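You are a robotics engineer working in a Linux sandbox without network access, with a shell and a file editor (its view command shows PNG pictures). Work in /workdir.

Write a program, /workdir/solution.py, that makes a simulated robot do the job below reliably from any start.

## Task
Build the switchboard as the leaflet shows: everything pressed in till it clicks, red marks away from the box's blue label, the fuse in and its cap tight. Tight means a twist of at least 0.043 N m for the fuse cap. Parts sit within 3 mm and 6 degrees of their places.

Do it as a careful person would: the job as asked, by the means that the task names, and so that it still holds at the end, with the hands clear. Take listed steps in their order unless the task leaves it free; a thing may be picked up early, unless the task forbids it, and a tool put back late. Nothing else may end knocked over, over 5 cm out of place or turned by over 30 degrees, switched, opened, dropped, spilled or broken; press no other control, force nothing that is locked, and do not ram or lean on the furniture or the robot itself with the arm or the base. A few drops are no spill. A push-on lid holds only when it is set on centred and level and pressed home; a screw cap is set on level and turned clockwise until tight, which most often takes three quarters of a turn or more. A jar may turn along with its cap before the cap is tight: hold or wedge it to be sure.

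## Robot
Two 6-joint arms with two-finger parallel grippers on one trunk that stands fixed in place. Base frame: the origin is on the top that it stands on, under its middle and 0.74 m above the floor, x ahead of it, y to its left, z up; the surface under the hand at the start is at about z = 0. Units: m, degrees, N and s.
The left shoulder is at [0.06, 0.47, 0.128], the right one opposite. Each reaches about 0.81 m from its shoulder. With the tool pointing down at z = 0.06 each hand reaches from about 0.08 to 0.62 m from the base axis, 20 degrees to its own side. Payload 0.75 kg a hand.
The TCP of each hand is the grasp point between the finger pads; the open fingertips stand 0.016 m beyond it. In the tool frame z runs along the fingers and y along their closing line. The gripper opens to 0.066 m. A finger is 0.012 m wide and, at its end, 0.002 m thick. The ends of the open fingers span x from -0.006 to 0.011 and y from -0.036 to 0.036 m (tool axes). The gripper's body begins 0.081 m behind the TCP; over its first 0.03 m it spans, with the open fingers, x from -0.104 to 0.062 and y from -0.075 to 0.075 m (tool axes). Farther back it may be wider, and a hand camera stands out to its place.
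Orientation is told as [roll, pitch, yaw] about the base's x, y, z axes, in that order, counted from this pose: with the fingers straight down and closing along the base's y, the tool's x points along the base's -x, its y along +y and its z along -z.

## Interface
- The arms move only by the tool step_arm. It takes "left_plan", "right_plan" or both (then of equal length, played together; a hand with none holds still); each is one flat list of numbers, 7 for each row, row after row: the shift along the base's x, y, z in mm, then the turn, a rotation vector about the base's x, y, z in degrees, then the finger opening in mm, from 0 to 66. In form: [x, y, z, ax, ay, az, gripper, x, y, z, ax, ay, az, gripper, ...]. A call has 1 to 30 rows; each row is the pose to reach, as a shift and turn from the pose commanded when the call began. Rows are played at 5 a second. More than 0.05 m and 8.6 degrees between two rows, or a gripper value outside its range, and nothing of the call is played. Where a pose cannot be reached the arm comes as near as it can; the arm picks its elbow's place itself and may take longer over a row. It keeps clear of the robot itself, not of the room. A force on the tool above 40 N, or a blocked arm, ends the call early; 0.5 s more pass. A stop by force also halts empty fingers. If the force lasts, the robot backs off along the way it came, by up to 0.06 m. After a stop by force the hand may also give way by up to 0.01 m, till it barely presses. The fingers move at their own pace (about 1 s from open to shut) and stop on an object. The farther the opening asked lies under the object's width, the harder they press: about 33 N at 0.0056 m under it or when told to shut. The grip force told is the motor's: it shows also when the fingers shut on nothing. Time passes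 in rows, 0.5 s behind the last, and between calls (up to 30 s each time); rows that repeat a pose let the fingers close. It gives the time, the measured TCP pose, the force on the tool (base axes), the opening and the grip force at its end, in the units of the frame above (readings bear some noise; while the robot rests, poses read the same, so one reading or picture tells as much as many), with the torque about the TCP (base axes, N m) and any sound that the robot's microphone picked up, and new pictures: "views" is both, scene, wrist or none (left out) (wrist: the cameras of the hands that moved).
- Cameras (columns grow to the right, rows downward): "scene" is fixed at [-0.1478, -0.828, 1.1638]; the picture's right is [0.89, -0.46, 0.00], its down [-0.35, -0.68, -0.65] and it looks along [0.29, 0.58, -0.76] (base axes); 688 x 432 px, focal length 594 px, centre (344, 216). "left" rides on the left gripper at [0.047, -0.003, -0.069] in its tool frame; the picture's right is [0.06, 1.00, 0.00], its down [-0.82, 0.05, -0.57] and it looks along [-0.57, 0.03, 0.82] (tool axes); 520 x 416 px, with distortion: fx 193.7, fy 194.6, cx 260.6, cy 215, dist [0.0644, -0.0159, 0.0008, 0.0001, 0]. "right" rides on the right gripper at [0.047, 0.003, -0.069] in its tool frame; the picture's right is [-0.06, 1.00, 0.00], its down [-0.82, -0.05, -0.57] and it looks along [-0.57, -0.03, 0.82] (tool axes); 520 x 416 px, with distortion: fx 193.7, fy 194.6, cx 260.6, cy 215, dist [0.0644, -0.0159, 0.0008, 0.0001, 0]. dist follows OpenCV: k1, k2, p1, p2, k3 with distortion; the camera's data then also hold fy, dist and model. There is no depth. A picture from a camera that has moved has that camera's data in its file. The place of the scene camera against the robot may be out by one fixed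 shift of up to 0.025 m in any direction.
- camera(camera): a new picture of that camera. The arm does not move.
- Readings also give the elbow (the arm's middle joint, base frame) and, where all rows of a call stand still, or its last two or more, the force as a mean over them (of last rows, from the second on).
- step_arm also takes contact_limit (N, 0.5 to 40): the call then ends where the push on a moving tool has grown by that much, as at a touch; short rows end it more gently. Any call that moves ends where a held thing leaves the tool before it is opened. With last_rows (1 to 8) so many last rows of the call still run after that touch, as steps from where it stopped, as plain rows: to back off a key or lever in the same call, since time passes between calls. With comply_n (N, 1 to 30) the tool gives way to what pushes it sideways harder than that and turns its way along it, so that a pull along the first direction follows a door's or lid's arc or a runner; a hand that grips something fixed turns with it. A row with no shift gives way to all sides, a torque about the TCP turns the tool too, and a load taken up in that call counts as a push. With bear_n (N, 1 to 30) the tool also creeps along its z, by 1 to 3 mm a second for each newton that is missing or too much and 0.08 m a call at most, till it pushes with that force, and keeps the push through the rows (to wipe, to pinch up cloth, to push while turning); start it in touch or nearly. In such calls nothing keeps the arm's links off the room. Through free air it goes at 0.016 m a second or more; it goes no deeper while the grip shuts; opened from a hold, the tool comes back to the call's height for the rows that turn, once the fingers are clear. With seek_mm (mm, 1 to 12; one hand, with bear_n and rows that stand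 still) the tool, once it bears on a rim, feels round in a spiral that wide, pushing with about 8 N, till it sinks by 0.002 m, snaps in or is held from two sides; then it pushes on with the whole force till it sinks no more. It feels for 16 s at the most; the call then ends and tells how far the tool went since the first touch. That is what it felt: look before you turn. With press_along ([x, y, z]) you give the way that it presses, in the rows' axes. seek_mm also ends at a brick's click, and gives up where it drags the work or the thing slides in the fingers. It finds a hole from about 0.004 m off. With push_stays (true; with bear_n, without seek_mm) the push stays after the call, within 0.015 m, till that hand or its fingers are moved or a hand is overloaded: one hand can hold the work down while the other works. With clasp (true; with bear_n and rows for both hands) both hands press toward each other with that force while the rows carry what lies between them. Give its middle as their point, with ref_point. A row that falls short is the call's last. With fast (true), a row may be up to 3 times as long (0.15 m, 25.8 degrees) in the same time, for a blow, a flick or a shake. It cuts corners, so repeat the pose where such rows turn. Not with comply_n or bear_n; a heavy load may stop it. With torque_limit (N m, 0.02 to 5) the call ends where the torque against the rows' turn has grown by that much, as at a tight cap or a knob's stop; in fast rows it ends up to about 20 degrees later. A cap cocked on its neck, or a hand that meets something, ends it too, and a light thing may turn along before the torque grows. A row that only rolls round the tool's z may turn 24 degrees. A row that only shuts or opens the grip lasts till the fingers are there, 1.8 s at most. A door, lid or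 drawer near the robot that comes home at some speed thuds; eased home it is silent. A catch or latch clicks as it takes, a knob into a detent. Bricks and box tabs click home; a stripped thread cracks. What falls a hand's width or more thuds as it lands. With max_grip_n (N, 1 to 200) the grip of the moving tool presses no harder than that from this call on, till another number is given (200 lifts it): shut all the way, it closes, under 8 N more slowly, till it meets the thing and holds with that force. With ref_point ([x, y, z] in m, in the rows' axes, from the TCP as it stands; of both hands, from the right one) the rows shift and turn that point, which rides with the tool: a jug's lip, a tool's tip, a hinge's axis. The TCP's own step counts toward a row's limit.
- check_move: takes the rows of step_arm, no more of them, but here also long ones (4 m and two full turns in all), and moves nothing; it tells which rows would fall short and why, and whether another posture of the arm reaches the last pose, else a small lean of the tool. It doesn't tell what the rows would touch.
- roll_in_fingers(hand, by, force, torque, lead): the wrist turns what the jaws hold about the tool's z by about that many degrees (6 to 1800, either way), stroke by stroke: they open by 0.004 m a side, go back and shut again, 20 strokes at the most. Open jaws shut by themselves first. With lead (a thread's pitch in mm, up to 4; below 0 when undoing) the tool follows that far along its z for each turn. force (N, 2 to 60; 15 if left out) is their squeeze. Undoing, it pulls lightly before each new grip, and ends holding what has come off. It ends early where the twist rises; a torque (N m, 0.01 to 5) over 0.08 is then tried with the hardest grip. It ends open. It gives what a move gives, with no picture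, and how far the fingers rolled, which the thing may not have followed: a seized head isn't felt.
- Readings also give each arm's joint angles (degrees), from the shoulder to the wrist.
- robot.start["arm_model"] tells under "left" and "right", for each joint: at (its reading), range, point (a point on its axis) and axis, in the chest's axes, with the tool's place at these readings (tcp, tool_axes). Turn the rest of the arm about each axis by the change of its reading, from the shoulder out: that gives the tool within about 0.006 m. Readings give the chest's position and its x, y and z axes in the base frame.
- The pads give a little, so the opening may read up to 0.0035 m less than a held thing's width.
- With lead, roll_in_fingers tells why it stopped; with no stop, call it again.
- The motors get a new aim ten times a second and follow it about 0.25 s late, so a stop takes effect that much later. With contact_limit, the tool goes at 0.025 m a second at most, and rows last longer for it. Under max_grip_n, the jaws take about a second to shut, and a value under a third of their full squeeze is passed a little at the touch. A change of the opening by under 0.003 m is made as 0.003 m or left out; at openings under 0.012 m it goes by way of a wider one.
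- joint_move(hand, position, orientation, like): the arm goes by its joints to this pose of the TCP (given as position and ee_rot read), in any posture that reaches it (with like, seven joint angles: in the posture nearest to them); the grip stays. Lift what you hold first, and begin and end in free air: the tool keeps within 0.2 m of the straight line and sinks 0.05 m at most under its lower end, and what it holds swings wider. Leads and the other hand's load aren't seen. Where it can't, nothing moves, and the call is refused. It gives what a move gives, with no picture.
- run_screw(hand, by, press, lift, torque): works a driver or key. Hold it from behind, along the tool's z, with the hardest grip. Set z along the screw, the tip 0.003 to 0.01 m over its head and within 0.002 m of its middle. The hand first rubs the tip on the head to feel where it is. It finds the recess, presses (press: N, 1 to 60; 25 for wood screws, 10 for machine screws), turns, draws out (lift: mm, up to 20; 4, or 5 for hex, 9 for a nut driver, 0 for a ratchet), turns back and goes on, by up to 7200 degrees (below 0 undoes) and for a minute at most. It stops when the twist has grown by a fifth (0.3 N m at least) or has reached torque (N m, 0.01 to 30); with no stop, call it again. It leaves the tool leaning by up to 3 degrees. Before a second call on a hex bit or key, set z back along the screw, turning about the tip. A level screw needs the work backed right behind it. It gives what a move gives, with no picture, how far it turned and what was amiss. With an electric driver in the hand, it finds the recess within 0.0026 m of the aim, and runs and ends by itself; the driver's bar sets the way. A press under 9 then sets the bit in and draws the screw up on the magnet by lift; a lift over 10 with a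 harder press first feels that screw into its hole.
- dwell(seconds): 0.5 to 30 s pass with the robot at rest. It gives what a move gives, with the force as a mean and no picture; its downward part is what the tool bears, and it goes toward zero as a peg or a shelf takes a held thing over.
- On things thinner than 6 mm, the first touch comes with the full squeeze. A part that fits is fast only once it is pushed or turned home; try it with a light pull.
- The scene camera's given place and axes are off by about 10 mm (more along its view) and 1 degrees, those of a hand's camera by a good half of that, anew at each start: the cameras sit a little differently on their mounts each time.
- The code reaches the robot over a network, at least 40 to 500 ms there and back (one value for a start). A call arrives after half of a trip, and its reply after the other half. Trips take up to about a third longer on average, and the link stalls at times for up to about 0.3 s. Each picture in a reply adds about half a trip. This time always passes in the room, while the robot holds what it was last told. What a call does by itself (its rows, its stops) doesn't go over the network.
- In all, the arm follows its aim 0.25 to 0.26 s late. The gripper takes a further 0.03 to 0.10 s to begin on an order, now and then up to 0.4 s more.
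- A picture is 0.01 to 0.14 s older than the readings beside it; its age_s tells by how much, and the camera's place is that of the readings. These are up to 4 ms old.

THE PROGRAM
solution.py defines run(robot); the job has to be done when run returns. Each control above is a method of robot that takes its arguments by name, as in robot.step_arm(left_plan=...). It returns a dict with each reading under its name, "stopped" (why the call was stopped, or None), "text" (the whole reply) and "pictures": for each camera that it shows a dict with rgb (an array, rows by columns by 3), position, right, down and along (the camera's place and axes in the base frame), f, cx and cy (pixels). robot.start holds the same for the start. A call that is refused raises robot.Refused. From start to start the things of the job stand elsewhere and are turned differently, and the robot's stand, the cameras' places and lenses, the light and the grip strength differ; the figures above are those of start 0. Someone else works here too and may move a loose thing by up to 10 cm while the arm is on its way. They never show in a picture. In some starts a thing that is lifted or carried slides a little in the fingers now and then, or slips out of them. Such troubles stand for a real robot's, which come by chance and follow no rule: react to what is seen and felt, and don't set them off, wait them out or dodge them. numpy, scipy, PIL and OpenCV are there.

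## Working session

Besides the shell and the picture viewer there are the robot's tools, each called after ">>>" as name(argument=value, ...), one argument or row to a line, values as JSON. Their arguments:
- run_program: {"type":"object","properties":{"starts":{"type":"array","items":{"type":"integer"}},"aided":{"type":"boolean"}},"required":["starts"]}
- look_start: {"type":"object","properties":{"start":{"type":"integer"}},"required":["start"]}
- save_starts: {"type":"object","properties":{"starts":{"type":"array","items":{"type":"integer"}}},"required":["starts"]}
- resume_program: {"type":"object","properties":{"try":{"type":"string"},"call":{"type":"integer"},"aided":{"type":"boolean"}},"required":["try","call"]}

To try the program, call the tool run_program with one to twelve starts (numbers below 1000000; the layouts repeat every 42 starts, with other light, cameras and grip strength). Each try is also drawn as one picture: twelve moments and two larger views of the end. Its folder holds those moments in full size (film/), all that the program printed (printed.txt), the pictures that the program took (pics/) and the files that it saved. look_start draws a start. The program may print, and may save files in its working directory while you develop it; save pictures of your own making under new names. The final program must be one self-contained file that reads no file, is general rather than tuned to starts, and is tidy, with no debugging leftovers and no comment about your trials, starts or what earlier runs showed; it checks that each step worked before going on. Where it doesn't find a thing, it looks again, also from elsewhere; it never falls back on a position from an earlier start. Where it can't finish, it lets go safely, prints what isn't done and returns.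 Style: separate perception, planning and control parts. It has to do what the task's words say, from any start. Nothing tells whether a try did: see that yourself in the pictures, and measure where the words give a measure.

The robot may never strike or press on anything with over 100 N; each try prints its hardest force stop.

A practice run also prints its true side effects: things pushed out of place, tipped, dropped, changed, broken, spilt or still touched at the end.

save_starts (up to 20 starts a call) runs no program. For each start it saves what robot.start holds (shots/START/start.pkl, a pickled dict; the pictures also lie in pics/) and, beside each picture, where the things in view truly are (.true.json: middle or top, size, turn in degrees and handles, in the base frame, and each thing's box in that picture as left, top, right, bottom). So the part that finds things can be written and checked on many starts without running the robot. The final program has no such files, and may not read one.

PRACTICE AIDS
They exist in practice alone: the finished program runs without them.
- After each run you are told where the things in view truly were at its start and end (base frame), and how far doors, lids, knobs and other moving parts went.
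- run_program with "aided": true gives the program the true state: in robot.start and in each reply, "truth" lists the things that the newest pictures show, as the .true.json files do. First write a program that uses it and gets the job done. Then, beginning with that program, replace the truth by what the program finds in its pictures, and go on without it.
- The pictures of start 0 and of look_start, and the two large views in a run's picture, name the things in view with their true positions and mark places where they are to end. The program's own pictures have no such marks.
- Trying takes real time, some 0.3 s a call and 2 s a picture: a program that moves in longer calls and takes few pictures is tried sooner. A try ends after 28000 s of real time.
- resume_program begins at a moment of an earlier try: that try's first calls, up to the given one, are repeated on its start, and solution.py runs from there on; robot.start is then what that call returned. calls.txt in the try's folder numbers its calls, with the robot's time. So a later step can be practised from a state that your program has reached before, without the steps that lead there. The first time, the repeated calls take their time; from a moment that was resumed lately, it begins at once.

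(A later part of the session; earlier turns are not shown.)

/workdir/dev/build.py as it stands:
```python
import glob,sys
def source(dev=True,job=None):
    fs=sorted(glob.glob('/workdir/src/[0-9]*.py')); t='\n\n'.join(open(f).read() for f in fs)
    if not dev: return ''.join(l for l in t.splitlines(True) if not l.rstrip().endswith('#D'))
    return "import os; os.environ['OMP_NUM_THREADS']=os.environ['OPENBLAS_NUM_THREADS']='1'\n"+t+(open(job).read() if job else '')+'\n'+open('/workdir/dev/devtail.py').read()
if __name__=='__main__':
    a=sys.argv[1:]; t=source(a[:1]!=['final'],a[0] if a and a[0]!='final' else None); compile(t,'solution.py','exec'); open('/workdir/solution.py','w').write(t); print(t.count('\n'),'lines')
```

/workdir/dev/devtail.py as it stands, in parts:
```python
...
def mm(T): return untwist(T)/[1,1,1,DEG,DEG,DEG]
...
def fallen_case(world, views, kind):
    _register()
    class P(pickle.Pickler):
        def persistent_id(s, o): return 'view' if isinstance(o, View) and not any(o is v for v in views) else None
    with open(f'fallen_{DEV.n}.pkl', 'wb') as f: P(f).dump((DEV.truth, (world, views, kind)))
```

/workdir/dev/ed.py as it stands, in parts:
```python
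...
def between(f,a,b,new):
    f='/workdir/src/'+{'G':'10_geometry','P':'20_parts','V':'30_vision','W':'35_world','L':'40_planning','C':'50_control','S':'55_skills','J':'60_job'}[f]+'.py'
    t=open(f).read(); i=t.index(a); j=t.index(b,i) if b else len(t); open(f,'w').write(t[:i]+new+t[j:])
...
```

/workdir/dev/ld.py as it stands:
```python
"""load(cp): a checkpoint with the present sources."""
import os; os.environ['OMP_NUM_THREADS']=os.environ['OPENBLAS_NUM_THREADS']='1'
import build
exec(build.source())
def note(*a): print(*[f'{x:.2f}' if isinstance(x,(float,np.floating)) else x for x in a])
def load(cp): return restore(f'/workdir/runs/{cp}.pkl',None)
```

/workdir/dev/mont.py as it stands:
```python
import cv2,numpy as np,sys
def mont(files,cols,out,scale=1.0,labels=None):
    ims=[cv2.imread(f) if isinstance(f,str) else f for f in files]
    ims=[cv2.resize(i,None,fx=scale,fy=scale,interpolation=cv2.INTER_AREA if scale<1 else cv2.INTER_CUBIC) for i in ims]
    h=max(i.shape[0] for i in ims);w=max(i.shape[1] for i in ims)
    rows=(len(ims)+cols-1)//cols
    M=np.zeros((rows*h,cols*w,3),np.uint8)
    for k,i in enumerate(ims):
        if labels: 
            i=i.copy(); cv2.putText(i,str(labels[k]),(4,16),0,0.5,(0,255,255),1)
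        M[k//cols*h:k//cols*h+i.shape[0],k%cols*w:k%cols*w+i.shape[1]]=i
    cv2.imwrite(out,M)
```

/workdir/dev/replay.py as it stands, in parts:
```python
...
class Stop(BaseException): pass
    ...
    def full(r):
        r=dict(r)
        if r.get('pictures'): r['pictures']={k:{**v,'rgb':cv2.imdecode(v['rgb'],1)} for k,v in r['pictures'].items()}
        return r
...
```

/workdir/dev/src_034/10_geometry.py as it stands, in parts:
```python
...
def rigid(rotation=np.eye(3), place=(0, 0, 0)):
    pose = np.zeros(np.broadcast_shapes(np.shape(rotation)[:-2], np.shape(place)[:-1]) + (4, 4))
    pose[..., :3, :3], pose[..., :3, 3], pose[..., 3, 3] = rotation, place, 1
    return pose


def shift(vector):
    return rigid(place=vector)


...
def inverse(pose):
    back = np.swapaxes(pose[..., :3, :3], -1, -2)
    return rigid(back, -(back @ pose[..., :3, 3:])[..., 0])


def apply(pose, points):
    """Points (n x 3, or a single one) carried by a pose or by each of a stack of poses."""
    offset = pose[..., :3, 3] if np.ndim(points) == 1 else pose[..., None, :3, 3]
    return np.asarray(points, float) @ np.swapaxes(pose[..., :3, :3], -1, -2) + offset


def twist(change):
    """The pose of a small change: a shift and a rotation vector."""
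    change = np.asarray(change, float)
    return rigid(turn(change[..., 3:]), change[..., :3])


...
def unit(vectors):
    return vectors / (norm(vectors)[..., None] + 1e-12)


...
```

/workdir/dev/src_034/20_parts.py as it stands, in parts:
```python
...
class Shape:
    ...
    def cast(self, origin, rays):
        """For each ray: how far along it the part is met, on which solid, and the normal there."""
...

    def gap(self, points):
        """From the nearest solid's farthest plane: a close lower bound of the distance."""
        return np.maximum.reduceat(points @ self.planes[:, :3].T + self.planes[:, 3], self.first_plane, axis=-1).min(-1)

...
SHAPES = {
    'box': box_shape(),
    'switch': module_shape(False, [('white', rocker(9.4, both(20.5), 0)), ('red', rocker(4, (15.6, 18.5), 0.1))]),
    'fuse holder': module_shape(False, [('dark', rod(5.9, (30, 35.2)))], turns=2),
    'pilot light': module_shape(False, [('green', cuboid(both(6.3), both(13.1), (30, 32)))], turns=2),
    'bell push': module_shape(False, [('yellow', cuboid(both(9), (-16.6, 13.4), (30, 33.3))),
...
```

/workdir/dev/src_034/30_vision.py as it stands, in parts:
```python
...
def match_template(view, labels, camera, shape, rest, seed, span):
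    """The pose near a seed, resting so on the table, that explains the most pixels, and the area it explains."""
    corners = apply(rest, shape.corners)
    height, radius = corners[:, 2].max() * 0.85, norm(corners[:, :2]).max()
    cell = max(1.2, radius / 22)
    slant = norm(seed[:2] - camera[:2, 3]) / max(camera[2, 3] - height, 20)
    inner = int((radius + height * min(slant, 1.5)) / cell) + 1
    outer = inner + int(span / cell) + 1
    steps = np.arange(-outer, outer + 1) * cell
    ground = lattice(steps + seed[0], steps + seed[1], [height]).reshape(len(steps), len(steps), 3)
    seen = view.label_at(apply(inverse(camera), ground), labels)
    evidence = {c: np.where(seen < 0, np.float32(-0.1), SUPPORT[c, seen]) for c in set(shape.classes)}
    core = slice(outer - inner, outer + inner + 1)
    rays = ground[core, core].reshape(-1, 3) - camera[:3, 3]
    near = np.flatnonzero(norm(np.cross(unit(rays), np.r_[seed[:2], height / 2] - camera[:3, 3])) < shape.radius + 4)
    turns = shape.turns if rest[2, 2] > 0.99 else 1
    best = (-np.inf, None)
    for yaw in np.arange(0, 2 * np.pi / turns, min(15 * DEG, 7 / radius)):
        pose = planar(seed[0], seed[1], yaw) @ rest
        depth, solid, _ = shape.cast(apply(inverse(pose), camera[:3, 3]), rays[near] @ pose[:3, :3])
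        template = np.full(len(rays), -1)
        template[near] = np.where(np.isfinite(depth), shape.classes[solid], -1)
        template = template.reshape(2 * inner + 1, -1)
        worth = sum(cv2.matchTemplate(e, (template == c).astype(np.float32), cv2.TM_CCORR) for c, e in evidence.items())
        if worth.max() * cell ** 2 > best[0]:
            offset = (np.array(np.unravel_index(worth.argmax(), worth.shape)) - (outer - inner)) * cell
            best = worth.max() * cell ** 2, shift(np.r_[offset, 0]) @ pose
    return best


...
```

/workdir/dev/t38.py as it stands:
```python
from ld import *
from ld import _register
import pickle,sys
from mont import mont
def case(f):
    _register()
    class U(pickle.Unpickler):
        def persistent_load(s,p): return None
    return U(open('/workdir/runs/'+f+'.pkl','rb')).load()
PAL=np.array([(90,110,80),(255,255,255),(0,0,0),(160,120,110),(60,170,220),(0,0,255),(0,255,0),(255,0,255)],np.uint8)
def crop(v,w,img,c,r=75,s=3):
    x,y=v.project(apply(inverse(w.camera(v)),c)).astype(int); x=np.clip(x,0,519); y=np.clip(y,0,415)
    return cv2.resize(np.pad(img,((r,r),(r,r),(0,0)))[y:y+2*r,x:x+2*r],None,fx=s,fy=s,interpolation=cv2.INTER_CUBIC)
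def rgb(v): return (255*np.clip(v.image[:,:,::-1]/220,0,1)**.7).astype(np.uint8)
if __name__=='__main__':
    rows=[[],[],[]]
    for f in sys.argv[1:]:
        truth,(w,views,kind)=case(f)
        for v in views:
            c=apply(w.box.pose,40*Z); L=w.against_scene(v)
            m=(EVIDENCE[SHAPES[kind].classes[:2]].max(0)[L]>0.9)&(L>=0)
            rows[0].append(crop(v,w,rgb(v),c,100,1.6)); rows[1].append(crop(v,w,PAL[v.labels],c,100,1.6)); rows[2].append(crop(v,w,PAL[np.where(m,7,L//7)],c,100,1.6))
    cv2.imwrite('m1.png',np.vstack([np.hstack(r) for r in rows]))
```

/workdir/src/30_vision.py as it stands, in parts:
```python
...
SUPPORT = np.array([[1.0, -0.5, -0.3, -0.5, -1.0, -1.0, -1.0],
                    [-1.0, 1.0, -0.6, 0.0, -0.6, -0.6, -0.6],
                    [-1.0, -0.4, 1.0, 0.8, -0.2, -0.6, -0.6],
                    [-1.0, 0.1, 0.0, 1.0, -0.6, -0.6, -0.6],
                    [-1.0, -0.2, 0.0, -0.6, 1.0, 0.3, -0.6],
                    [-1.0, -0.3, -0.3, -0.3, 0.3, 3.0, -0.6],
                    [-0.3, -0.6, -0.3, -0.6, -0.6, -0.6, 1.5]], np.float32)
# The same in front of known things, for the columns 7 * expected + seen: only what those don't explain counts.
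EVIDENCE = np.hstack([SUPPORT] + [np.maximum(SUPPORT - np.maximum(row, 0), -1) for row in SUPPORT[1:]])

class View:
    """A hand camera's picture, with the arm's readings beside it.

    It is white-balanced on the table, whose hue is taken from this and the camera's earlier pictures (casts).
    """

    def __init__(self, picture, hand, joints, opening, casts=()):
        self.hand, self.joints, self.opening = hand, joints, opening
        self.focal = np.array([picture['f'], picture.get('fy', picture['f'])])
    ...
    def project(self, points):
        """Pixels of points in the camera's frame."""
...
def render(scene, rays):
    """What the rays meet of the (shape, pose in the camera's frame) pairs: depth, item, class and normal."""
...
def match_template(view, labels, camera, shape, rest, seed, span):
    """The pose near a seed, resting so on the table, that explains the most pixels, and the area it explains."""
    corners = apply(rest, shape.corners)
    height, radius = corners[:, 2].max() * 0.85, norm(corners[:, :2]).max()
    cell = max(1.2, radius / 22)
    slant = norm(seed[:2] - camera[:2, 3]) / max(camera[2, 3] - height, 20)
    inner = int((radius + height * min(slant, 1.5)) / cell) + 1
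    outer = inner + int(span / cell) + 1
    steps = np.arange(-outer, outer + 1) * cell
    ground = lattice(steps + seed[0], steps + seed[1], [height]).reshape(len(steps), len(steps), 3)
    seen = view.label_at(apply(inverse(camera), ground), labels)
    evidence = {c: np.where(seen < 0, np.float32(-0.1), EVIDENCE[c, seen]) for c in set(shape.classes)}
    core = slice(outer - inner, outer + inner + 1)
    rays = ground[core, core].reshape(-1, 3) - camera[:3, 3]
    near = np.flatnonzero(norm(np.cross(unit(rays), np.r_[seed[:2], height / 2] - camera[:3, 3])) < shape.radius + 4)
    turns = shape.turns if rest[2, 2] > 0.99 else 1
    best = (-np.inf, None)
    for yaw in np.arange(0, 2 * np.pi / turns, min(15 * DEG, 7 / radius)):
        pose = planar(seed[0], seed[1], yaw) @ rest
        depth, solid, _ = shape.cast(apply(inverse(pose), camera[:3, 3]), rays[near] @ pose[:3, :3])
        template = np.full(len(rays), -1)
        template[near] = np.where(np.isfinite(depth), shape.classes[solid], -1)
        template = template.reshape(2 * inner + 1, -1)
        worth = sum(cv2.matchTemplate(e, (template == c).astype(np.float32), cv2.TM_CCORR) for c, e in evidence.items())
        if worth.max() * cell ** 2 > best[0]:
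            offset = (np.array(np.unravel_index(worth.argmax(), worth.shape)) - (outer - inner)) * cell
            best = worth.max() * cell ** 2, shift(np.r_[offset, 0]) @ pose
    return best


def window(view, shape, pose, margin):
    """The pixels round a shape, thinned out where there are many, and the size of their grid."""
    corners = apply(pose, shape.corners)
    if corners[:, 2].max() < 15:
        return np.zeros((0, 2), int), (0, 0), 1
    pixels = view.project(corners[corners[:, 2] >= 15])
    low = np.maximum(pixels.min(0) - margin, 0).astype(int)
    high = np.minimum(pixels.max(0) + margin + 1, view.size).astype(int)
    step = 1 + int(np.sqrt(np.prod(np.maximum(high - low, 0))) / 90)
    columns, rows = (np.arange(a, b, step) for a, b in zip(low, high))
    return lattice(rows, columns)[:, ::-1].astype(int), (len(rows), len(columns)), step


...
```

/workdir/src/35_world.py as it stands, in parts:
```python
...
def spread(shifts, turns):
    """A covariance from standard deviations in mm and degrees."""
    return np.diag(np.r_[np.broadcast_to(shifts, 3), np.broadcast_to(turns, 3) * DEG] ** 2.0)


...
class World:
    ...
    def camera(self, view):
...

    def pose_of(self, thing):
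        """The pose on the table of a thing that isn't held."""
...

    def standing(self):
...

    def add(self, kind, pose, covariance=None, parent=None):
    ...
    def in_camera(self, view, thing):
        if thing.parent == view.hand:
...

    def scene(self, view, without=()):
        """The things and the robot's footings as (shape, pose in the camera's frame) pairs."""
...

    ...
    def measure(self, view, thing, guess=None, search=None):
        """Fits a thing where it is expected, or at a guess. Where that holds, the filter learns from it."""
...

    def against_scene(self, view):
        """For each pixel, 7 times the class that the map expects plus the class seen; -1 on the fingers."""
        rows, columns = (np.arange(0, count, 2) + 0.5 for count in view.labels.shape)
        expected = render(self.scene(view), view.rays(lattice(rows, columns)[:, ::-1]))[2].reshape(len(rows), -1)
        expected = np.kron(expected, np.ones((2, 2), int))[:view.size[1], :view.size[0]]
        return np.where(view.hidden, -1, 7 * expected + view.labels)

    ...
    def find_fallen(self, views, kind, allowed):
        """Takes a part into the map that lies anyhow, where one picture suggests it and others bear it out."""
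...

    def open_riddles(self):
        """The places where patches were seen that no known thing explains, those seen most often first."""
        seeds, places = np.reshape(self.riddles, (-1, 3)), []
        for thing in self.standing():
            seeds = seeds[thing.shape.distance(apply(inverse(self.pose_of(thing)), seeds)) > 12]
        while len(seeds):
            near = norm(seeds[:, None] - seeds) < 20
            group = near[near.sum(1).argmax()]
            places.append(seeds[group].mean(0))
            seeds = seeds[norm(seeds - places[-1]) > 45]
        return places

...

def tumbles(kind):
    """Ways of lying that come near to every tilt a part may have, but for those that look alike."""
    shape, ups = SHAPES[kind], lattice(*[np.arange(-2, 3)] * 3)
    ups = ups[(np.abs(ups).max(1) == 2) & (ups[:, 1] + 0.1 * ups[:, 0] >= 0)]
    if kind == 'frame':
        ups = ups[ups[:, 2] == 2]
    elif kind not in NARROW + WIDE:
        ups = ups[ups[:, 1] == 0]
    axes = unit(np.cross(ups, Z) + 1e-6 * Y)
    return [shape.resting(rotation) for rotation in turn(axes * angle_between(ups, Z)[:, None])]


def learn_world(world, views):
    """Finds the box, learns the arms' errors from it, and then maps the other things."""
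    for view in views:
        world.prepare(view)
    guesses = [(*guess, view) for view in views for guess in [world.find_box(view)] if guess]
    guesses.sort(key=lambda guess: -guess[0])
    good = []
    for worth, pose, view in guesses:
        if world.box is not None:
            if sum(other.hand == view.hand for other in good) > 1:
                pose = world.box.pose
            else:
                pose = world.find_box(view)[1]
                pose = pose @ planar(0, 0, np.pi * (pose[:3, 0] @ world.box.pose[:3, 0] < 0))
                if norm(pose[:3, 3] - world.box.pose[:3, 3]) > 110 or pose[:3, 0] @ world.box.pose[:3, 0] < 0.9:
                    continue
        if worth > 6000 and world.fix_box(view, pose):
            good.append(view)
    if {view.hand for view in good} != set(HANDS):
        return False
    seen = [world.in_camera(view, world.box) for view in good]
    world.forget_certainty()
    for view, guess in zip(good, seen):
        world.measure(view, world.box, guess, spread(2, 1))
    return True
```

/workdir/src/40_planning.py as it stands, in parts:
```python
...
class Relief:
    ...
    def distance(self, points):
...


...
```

View /workdir/dev/m1.png

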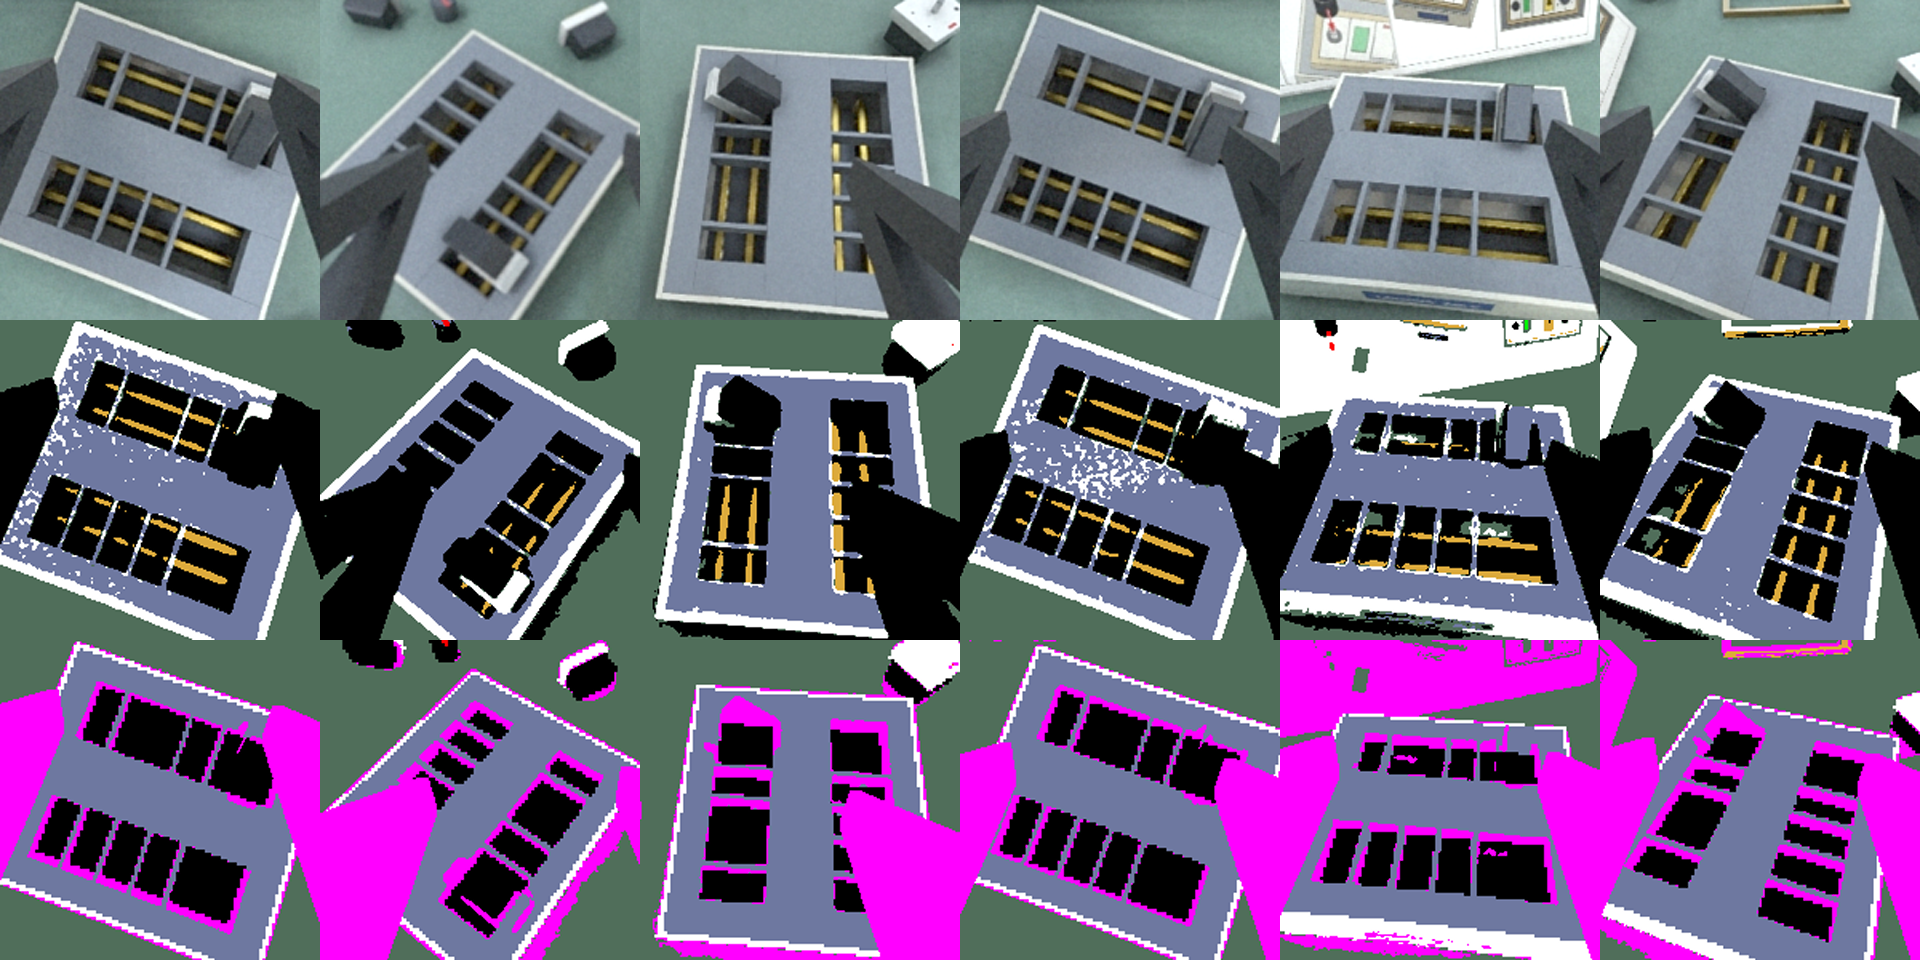

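```bash
cd /workdir; dev/e <<'E'
between(V,"# The same in front of known things","class View:",'''# How often a paint of each class (rows) shows as each class (columns).
APPEARANCE = 0.02 + 0.7 * np.eye(7) + 0.08 * (SUPPORT >= 0)


''')
sub(V,"np.float32(-0.1), EVIDENCE[c, seen])","np.float32(-0.1), SUPPORT[c, seen])")
sub(V,'''def window(view, shape, pose, margin):''','''class Backdrop:
    """A picture held against the known things: how far each pixel speaks for a paint in front of them instead."""

    def __init__(self, view, camera, scene):
        self.view, self.back, seen = view, inverse(camera), view.labels.ravel()
        self.depth, item, expected, _, normal = render(scene, view.rays(np.indices(view.labels.shape).reshape(2, -1)[::-1].T))
        surface, free = 14 * (item + 1) + 2 * expected + (normal @ camera[2, :3] > 0.7), ~view.hidden.ravel()
        counts = np.full((surface.max() + 1, 7), 5.0)
        np.add.at(counts, (surface[free], seen[free]), 1)
        usual = np.maximum(counts / counts.sum(1, keepdims=True), 0.04)
        self.gain = np.log(APPEARANCE[:, seen] / usual[surface, seen]) * free

    def worth(self, poses, points, normals, classes):
        """For each pose of a part, the mean evidence over its outline, from samples of its surface."""
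        poses = self.back @ poses
        points = apply(poses, points)
        facing = np.maximum(-(normals @ np.swapaxes(poses[:, :3, :3], 1, 2) * unit(points)).sum(-1), 0)
        pixels = np.rint(self.view.project(points)).astype(int)
        inside = ((pixels >= 0) & (pixels < self.view.size)).all(-1)
        cells = (pixels[..., 1] * self.view.size[0] + pixels[..., 0]) * inside
        return 4 * np.mean(self.gain[classes, cells] * facing * (inside & (points[..., 2] < self.depth[cells] + 2)), 1)


def fit_to_backdrops(backdrops, shape, middles, random):
    """The pose, however tilted and with its middle near one of these, that the pictures agree on best, and its worth."""
    samples = shape.surface(random)

    def worth(poses, count):
        each = np.array([np.concatenate([backdrop.worth(some, *(column[:count] for column in samples))
                                         for some in np.array_split(poses, 10)]) for backdrop in backdrops])
        sunk = np.maximum(-1 - (poses[:, 2, :3] @ shape.corners.T).min(1) - poses[:, 2, 3], 0)
        return (each.sum(0) - each.max(0) / 2) / (len(each) - 0.5) - sunk / 10

    centred = shift(shape.middle)
    poses = rigid(Rotation.from_quat(random.normal(size=(len(middles), 4))).as_matrix(), middles) @ inverse(centred)
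    worths = worth(poses, 50)
    for keep, step, count in [(250, 6, 50)] * 2 + [(80, 4, 100)] * 3 + [(25, 2.5, 250)] * 4 + [(8, 1, 600)] * 5:
        poses = poses[np.argsort(-worths)[:keep]]
        moves = random.normal(size=(keep, 30, 6)) * random.uniform(0.2, 1, (keep, 30, 1)) * step
        moves[..., 3:] *= 1.5 / shape.radius
        moves[:, 0] = 0
        tries = poses[:, None] @ centred @ twist(moves) @ inverse(centred)
        worths = worth(tries.reshape(-1, 4, 4), count).reshape(keep, -1)
        poses, worths = tries[np.arange(keep), worths.argmax(1)], worths.max(1)
    return poses[worths.argmax()], worths.max()


def window(view, shape, pose, margin):''')
sub(P,'''    def gap(self, points):''','''    def surface(self, random, count=4000):
        """Points strewn over the part's surface, with their normals and classes."""
        samples = []
        for origin in self.middle + 10 * self.radius * unit(random.normal(size=(count // 10, 3))):
            rays = random.uniform(self.middle - self.radius, self.middle + self.radius, (40, 3)) - origin
            depth, solid, normals = self.cast(origin, rays)
            hit = np.isfinite(depth)
            samples.append(np.c_[origin + rays[hit] * depth[hit, None], normals[hit], self.classes[solid[hit]]])
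        samples = random.permutation(np.concatenate(samples))
        return samples[:, :3], samples[:, 3:6], samples[:, 6].astype(int)

    def gap(self, points):''')
between(W,"    def against_scene(self","    def open_riddles(self",'''    def find_fallen(self, views, kind, place):
        """Takes a part into the map that lies anyhow, on or against other things near a place."""
        fallen_case(self, views, (kind, place))  #D
        shape, random = SHAPES[kind], np.random.default_rng(0)
        middles = random.uniform((-130, -130, 3), (130, 130, 80), (100000, 3)) + place * (1, 1, 0)
        gaps = np.min([thing.shape.distance(apply(inverse(self.pose_of(thing)), middles)) for thing in self.standing()], 0)
        middles = middles[(gaps > -8) & (gaps < 0.8 * shape.radius)][:30000]
        if len(views) < 3 or len(middles) < 1000:
            return False
        backdrops = [Backdrop(view, self.camera(view), self.scene(view)) for view in views]
        pose, worth = fit_to_backdrops(backdrops, shape, middles, random)
        note('  FALLEN?', kind, worth, mm(pose), apply(pose, shape.middle))  #D
        if worth < 0.5:
            return False
        thing = self.add(kind, pose, spread(1.5, 100 / shape.radius))
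        thing.fallen = True
        for view in views:
            self.measure(view, thing)
        return True

''')
between(W,"def tumbles(kind):","def learn_world(","")
E
cd dev; cat > t39.py <<'E'
from t38 import *
import time
import ld
ld.fallen_case=lambda *a:0
rows=[]
for f in sys.argv[1:]:
    f,_,k=f.partition(':')
    truth,(w,views,kind)=case(f)
    kind,place=kind if isinstance(kind,tuple) else (kind,w.box.pose[:3,3])
    kind=k or kind
    print(f,[(t['name'][:6],np.round(np.array(t['middle'])*1000).tolist(),t.get('turn')) for t in truth if 'middle' in t and kind.split()[-1] in t['name'] and np.hypot(*(np.array(t['middle'][:2])*1000-place[:2]))<160])
    t0=time.time(); ok=w.find_fallen(views,kind,place); print(ok,round(time.time()-t0,1),'s')
    row=[]
    for v in (views*2)[:4]:
        t=w.things[-1] if ok else w.box; c=apply(t.pose,t.shape.middle); r=45 if ok and kind!='frame' else 90; s=160/r
        img=crop(v,w,rgb(v),c,r,s); x0=np.clip(v.project(apply(inverse(w.camera(v)),c)).astype(int),0,(519,415))
        if ok:
            M=w.in_camera(v,t); vis=((t.shape.sides*(inverse(M)[:3,3]-t.shape.points)[:,None]).sum(-1)>0).any(1)
            for p in v.project(apply(M,t.shape.points[vis])): cv2.circle(img,tuple(int(x) for x in ((p-x0+r+.5)*s-.5)*8),7,(255,0,255),-1,cv2.LINE_AA,3)
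        row.append(cv2.resize(img,(320,320)))
    if ok: print('  final',t.kind,c)
    rows.append(np.hstack(row))
cv2.imwrite('m1.png',np.vstack(rows))
E
python t39.py 036_start164/fallen_{144,154,797} 2>&1 | cut -c1-200
```

```text
036_start164/fallen_144 []
  FALLEN? switch 0.49 [580.9   79.48  22.86  13.52 -26.51   2.41] [573.28  75.38  38.  ]
False 2.5 s
036_start164/fallen_154 []
  FALLEN? switch 0.17 [594.67  70.94  25.09 -20.6  -51.18  59.16] [581.05  68.53  35.7 ]
False 2.6 s
036_start164/fallen_797 []
  FALLEN? socket 1.15 [421.31 -43.26  33.73   9.7  -13.07 -96.52] [417.52 -42.46  48.8 ]
True 2.7 s
  final socket [415.9  -42.23  54.68]
```

View /workdir/dev/m1.png

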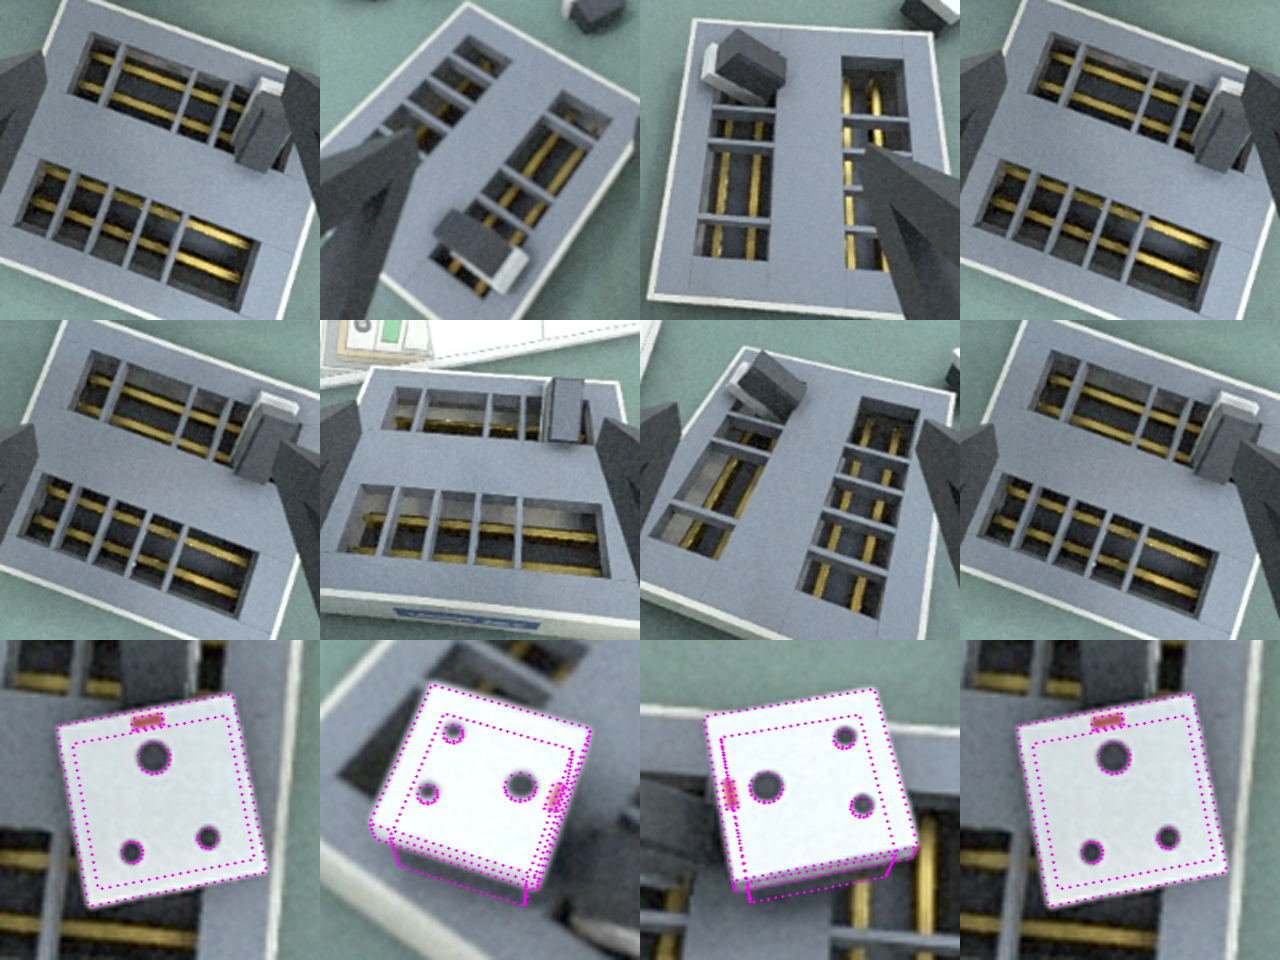

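```bash
cd /workdir; wc -l src/*; ls dev; ls runs | tail -20
```

```text
    21 src/00_head.py
   144 src/10_geometry.py
   175 src/20_parts.py
   391 src/30_vision.py
   458 src/35_world.py
   420 src/40_planning.py
   113 src/50_control.py
   482 src/55_skills.py
   220 src/60_job.py
  2424 total
__pycache__
arm.pkl
base.py
build.py
devtail.py
drop.sh
e
ed.py
fing.pkl
go.sh
kin.py
layouts.pkl
ld.py
m0.png
m1.png
m2.png
m3.png
miss_013_start18.png
miss_013_start40.png
mont.py
o1.txt
o2.txt
obs.pkl
off.py
replay.py
src_019
src_028
src_032
src_034
sum.sh
t1.py
t10.py
t11.py
t12.py
t13.py
t14.py
t15.py
t16.py
t17.py
t18.py
t19.py
t2.py
t20.py
t21.py
t22.py
t23.py
t24.py
t25.py
t26.py
t27.py
t28.py
t29.py
t3.py
t30.py
t31.py
t32.py
t33.py
t34.py
t35.py
t36.py
t37.py
t38.py
t39.py
t4.py
t5.py
t6.py
t7.py
t8.py
t9.py
vis.py
x_cap.py
x_drop.py
x_frame.py
x_fric.py
x_fuse.py
x_go.py
x_ins.py
x_near.py
x_probe.py
x_rest.py
x_stiff.py
x_survey.py
030_start5
031_start5
032_start101
032_start107
032_start88
032_start96
033_start117
033_start122
033_start124
033_start138
033_start88
033_start98
034_start140
034_start149
034_start164
034_start166
034_start175
034_start201
035_start166
036_start164
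```

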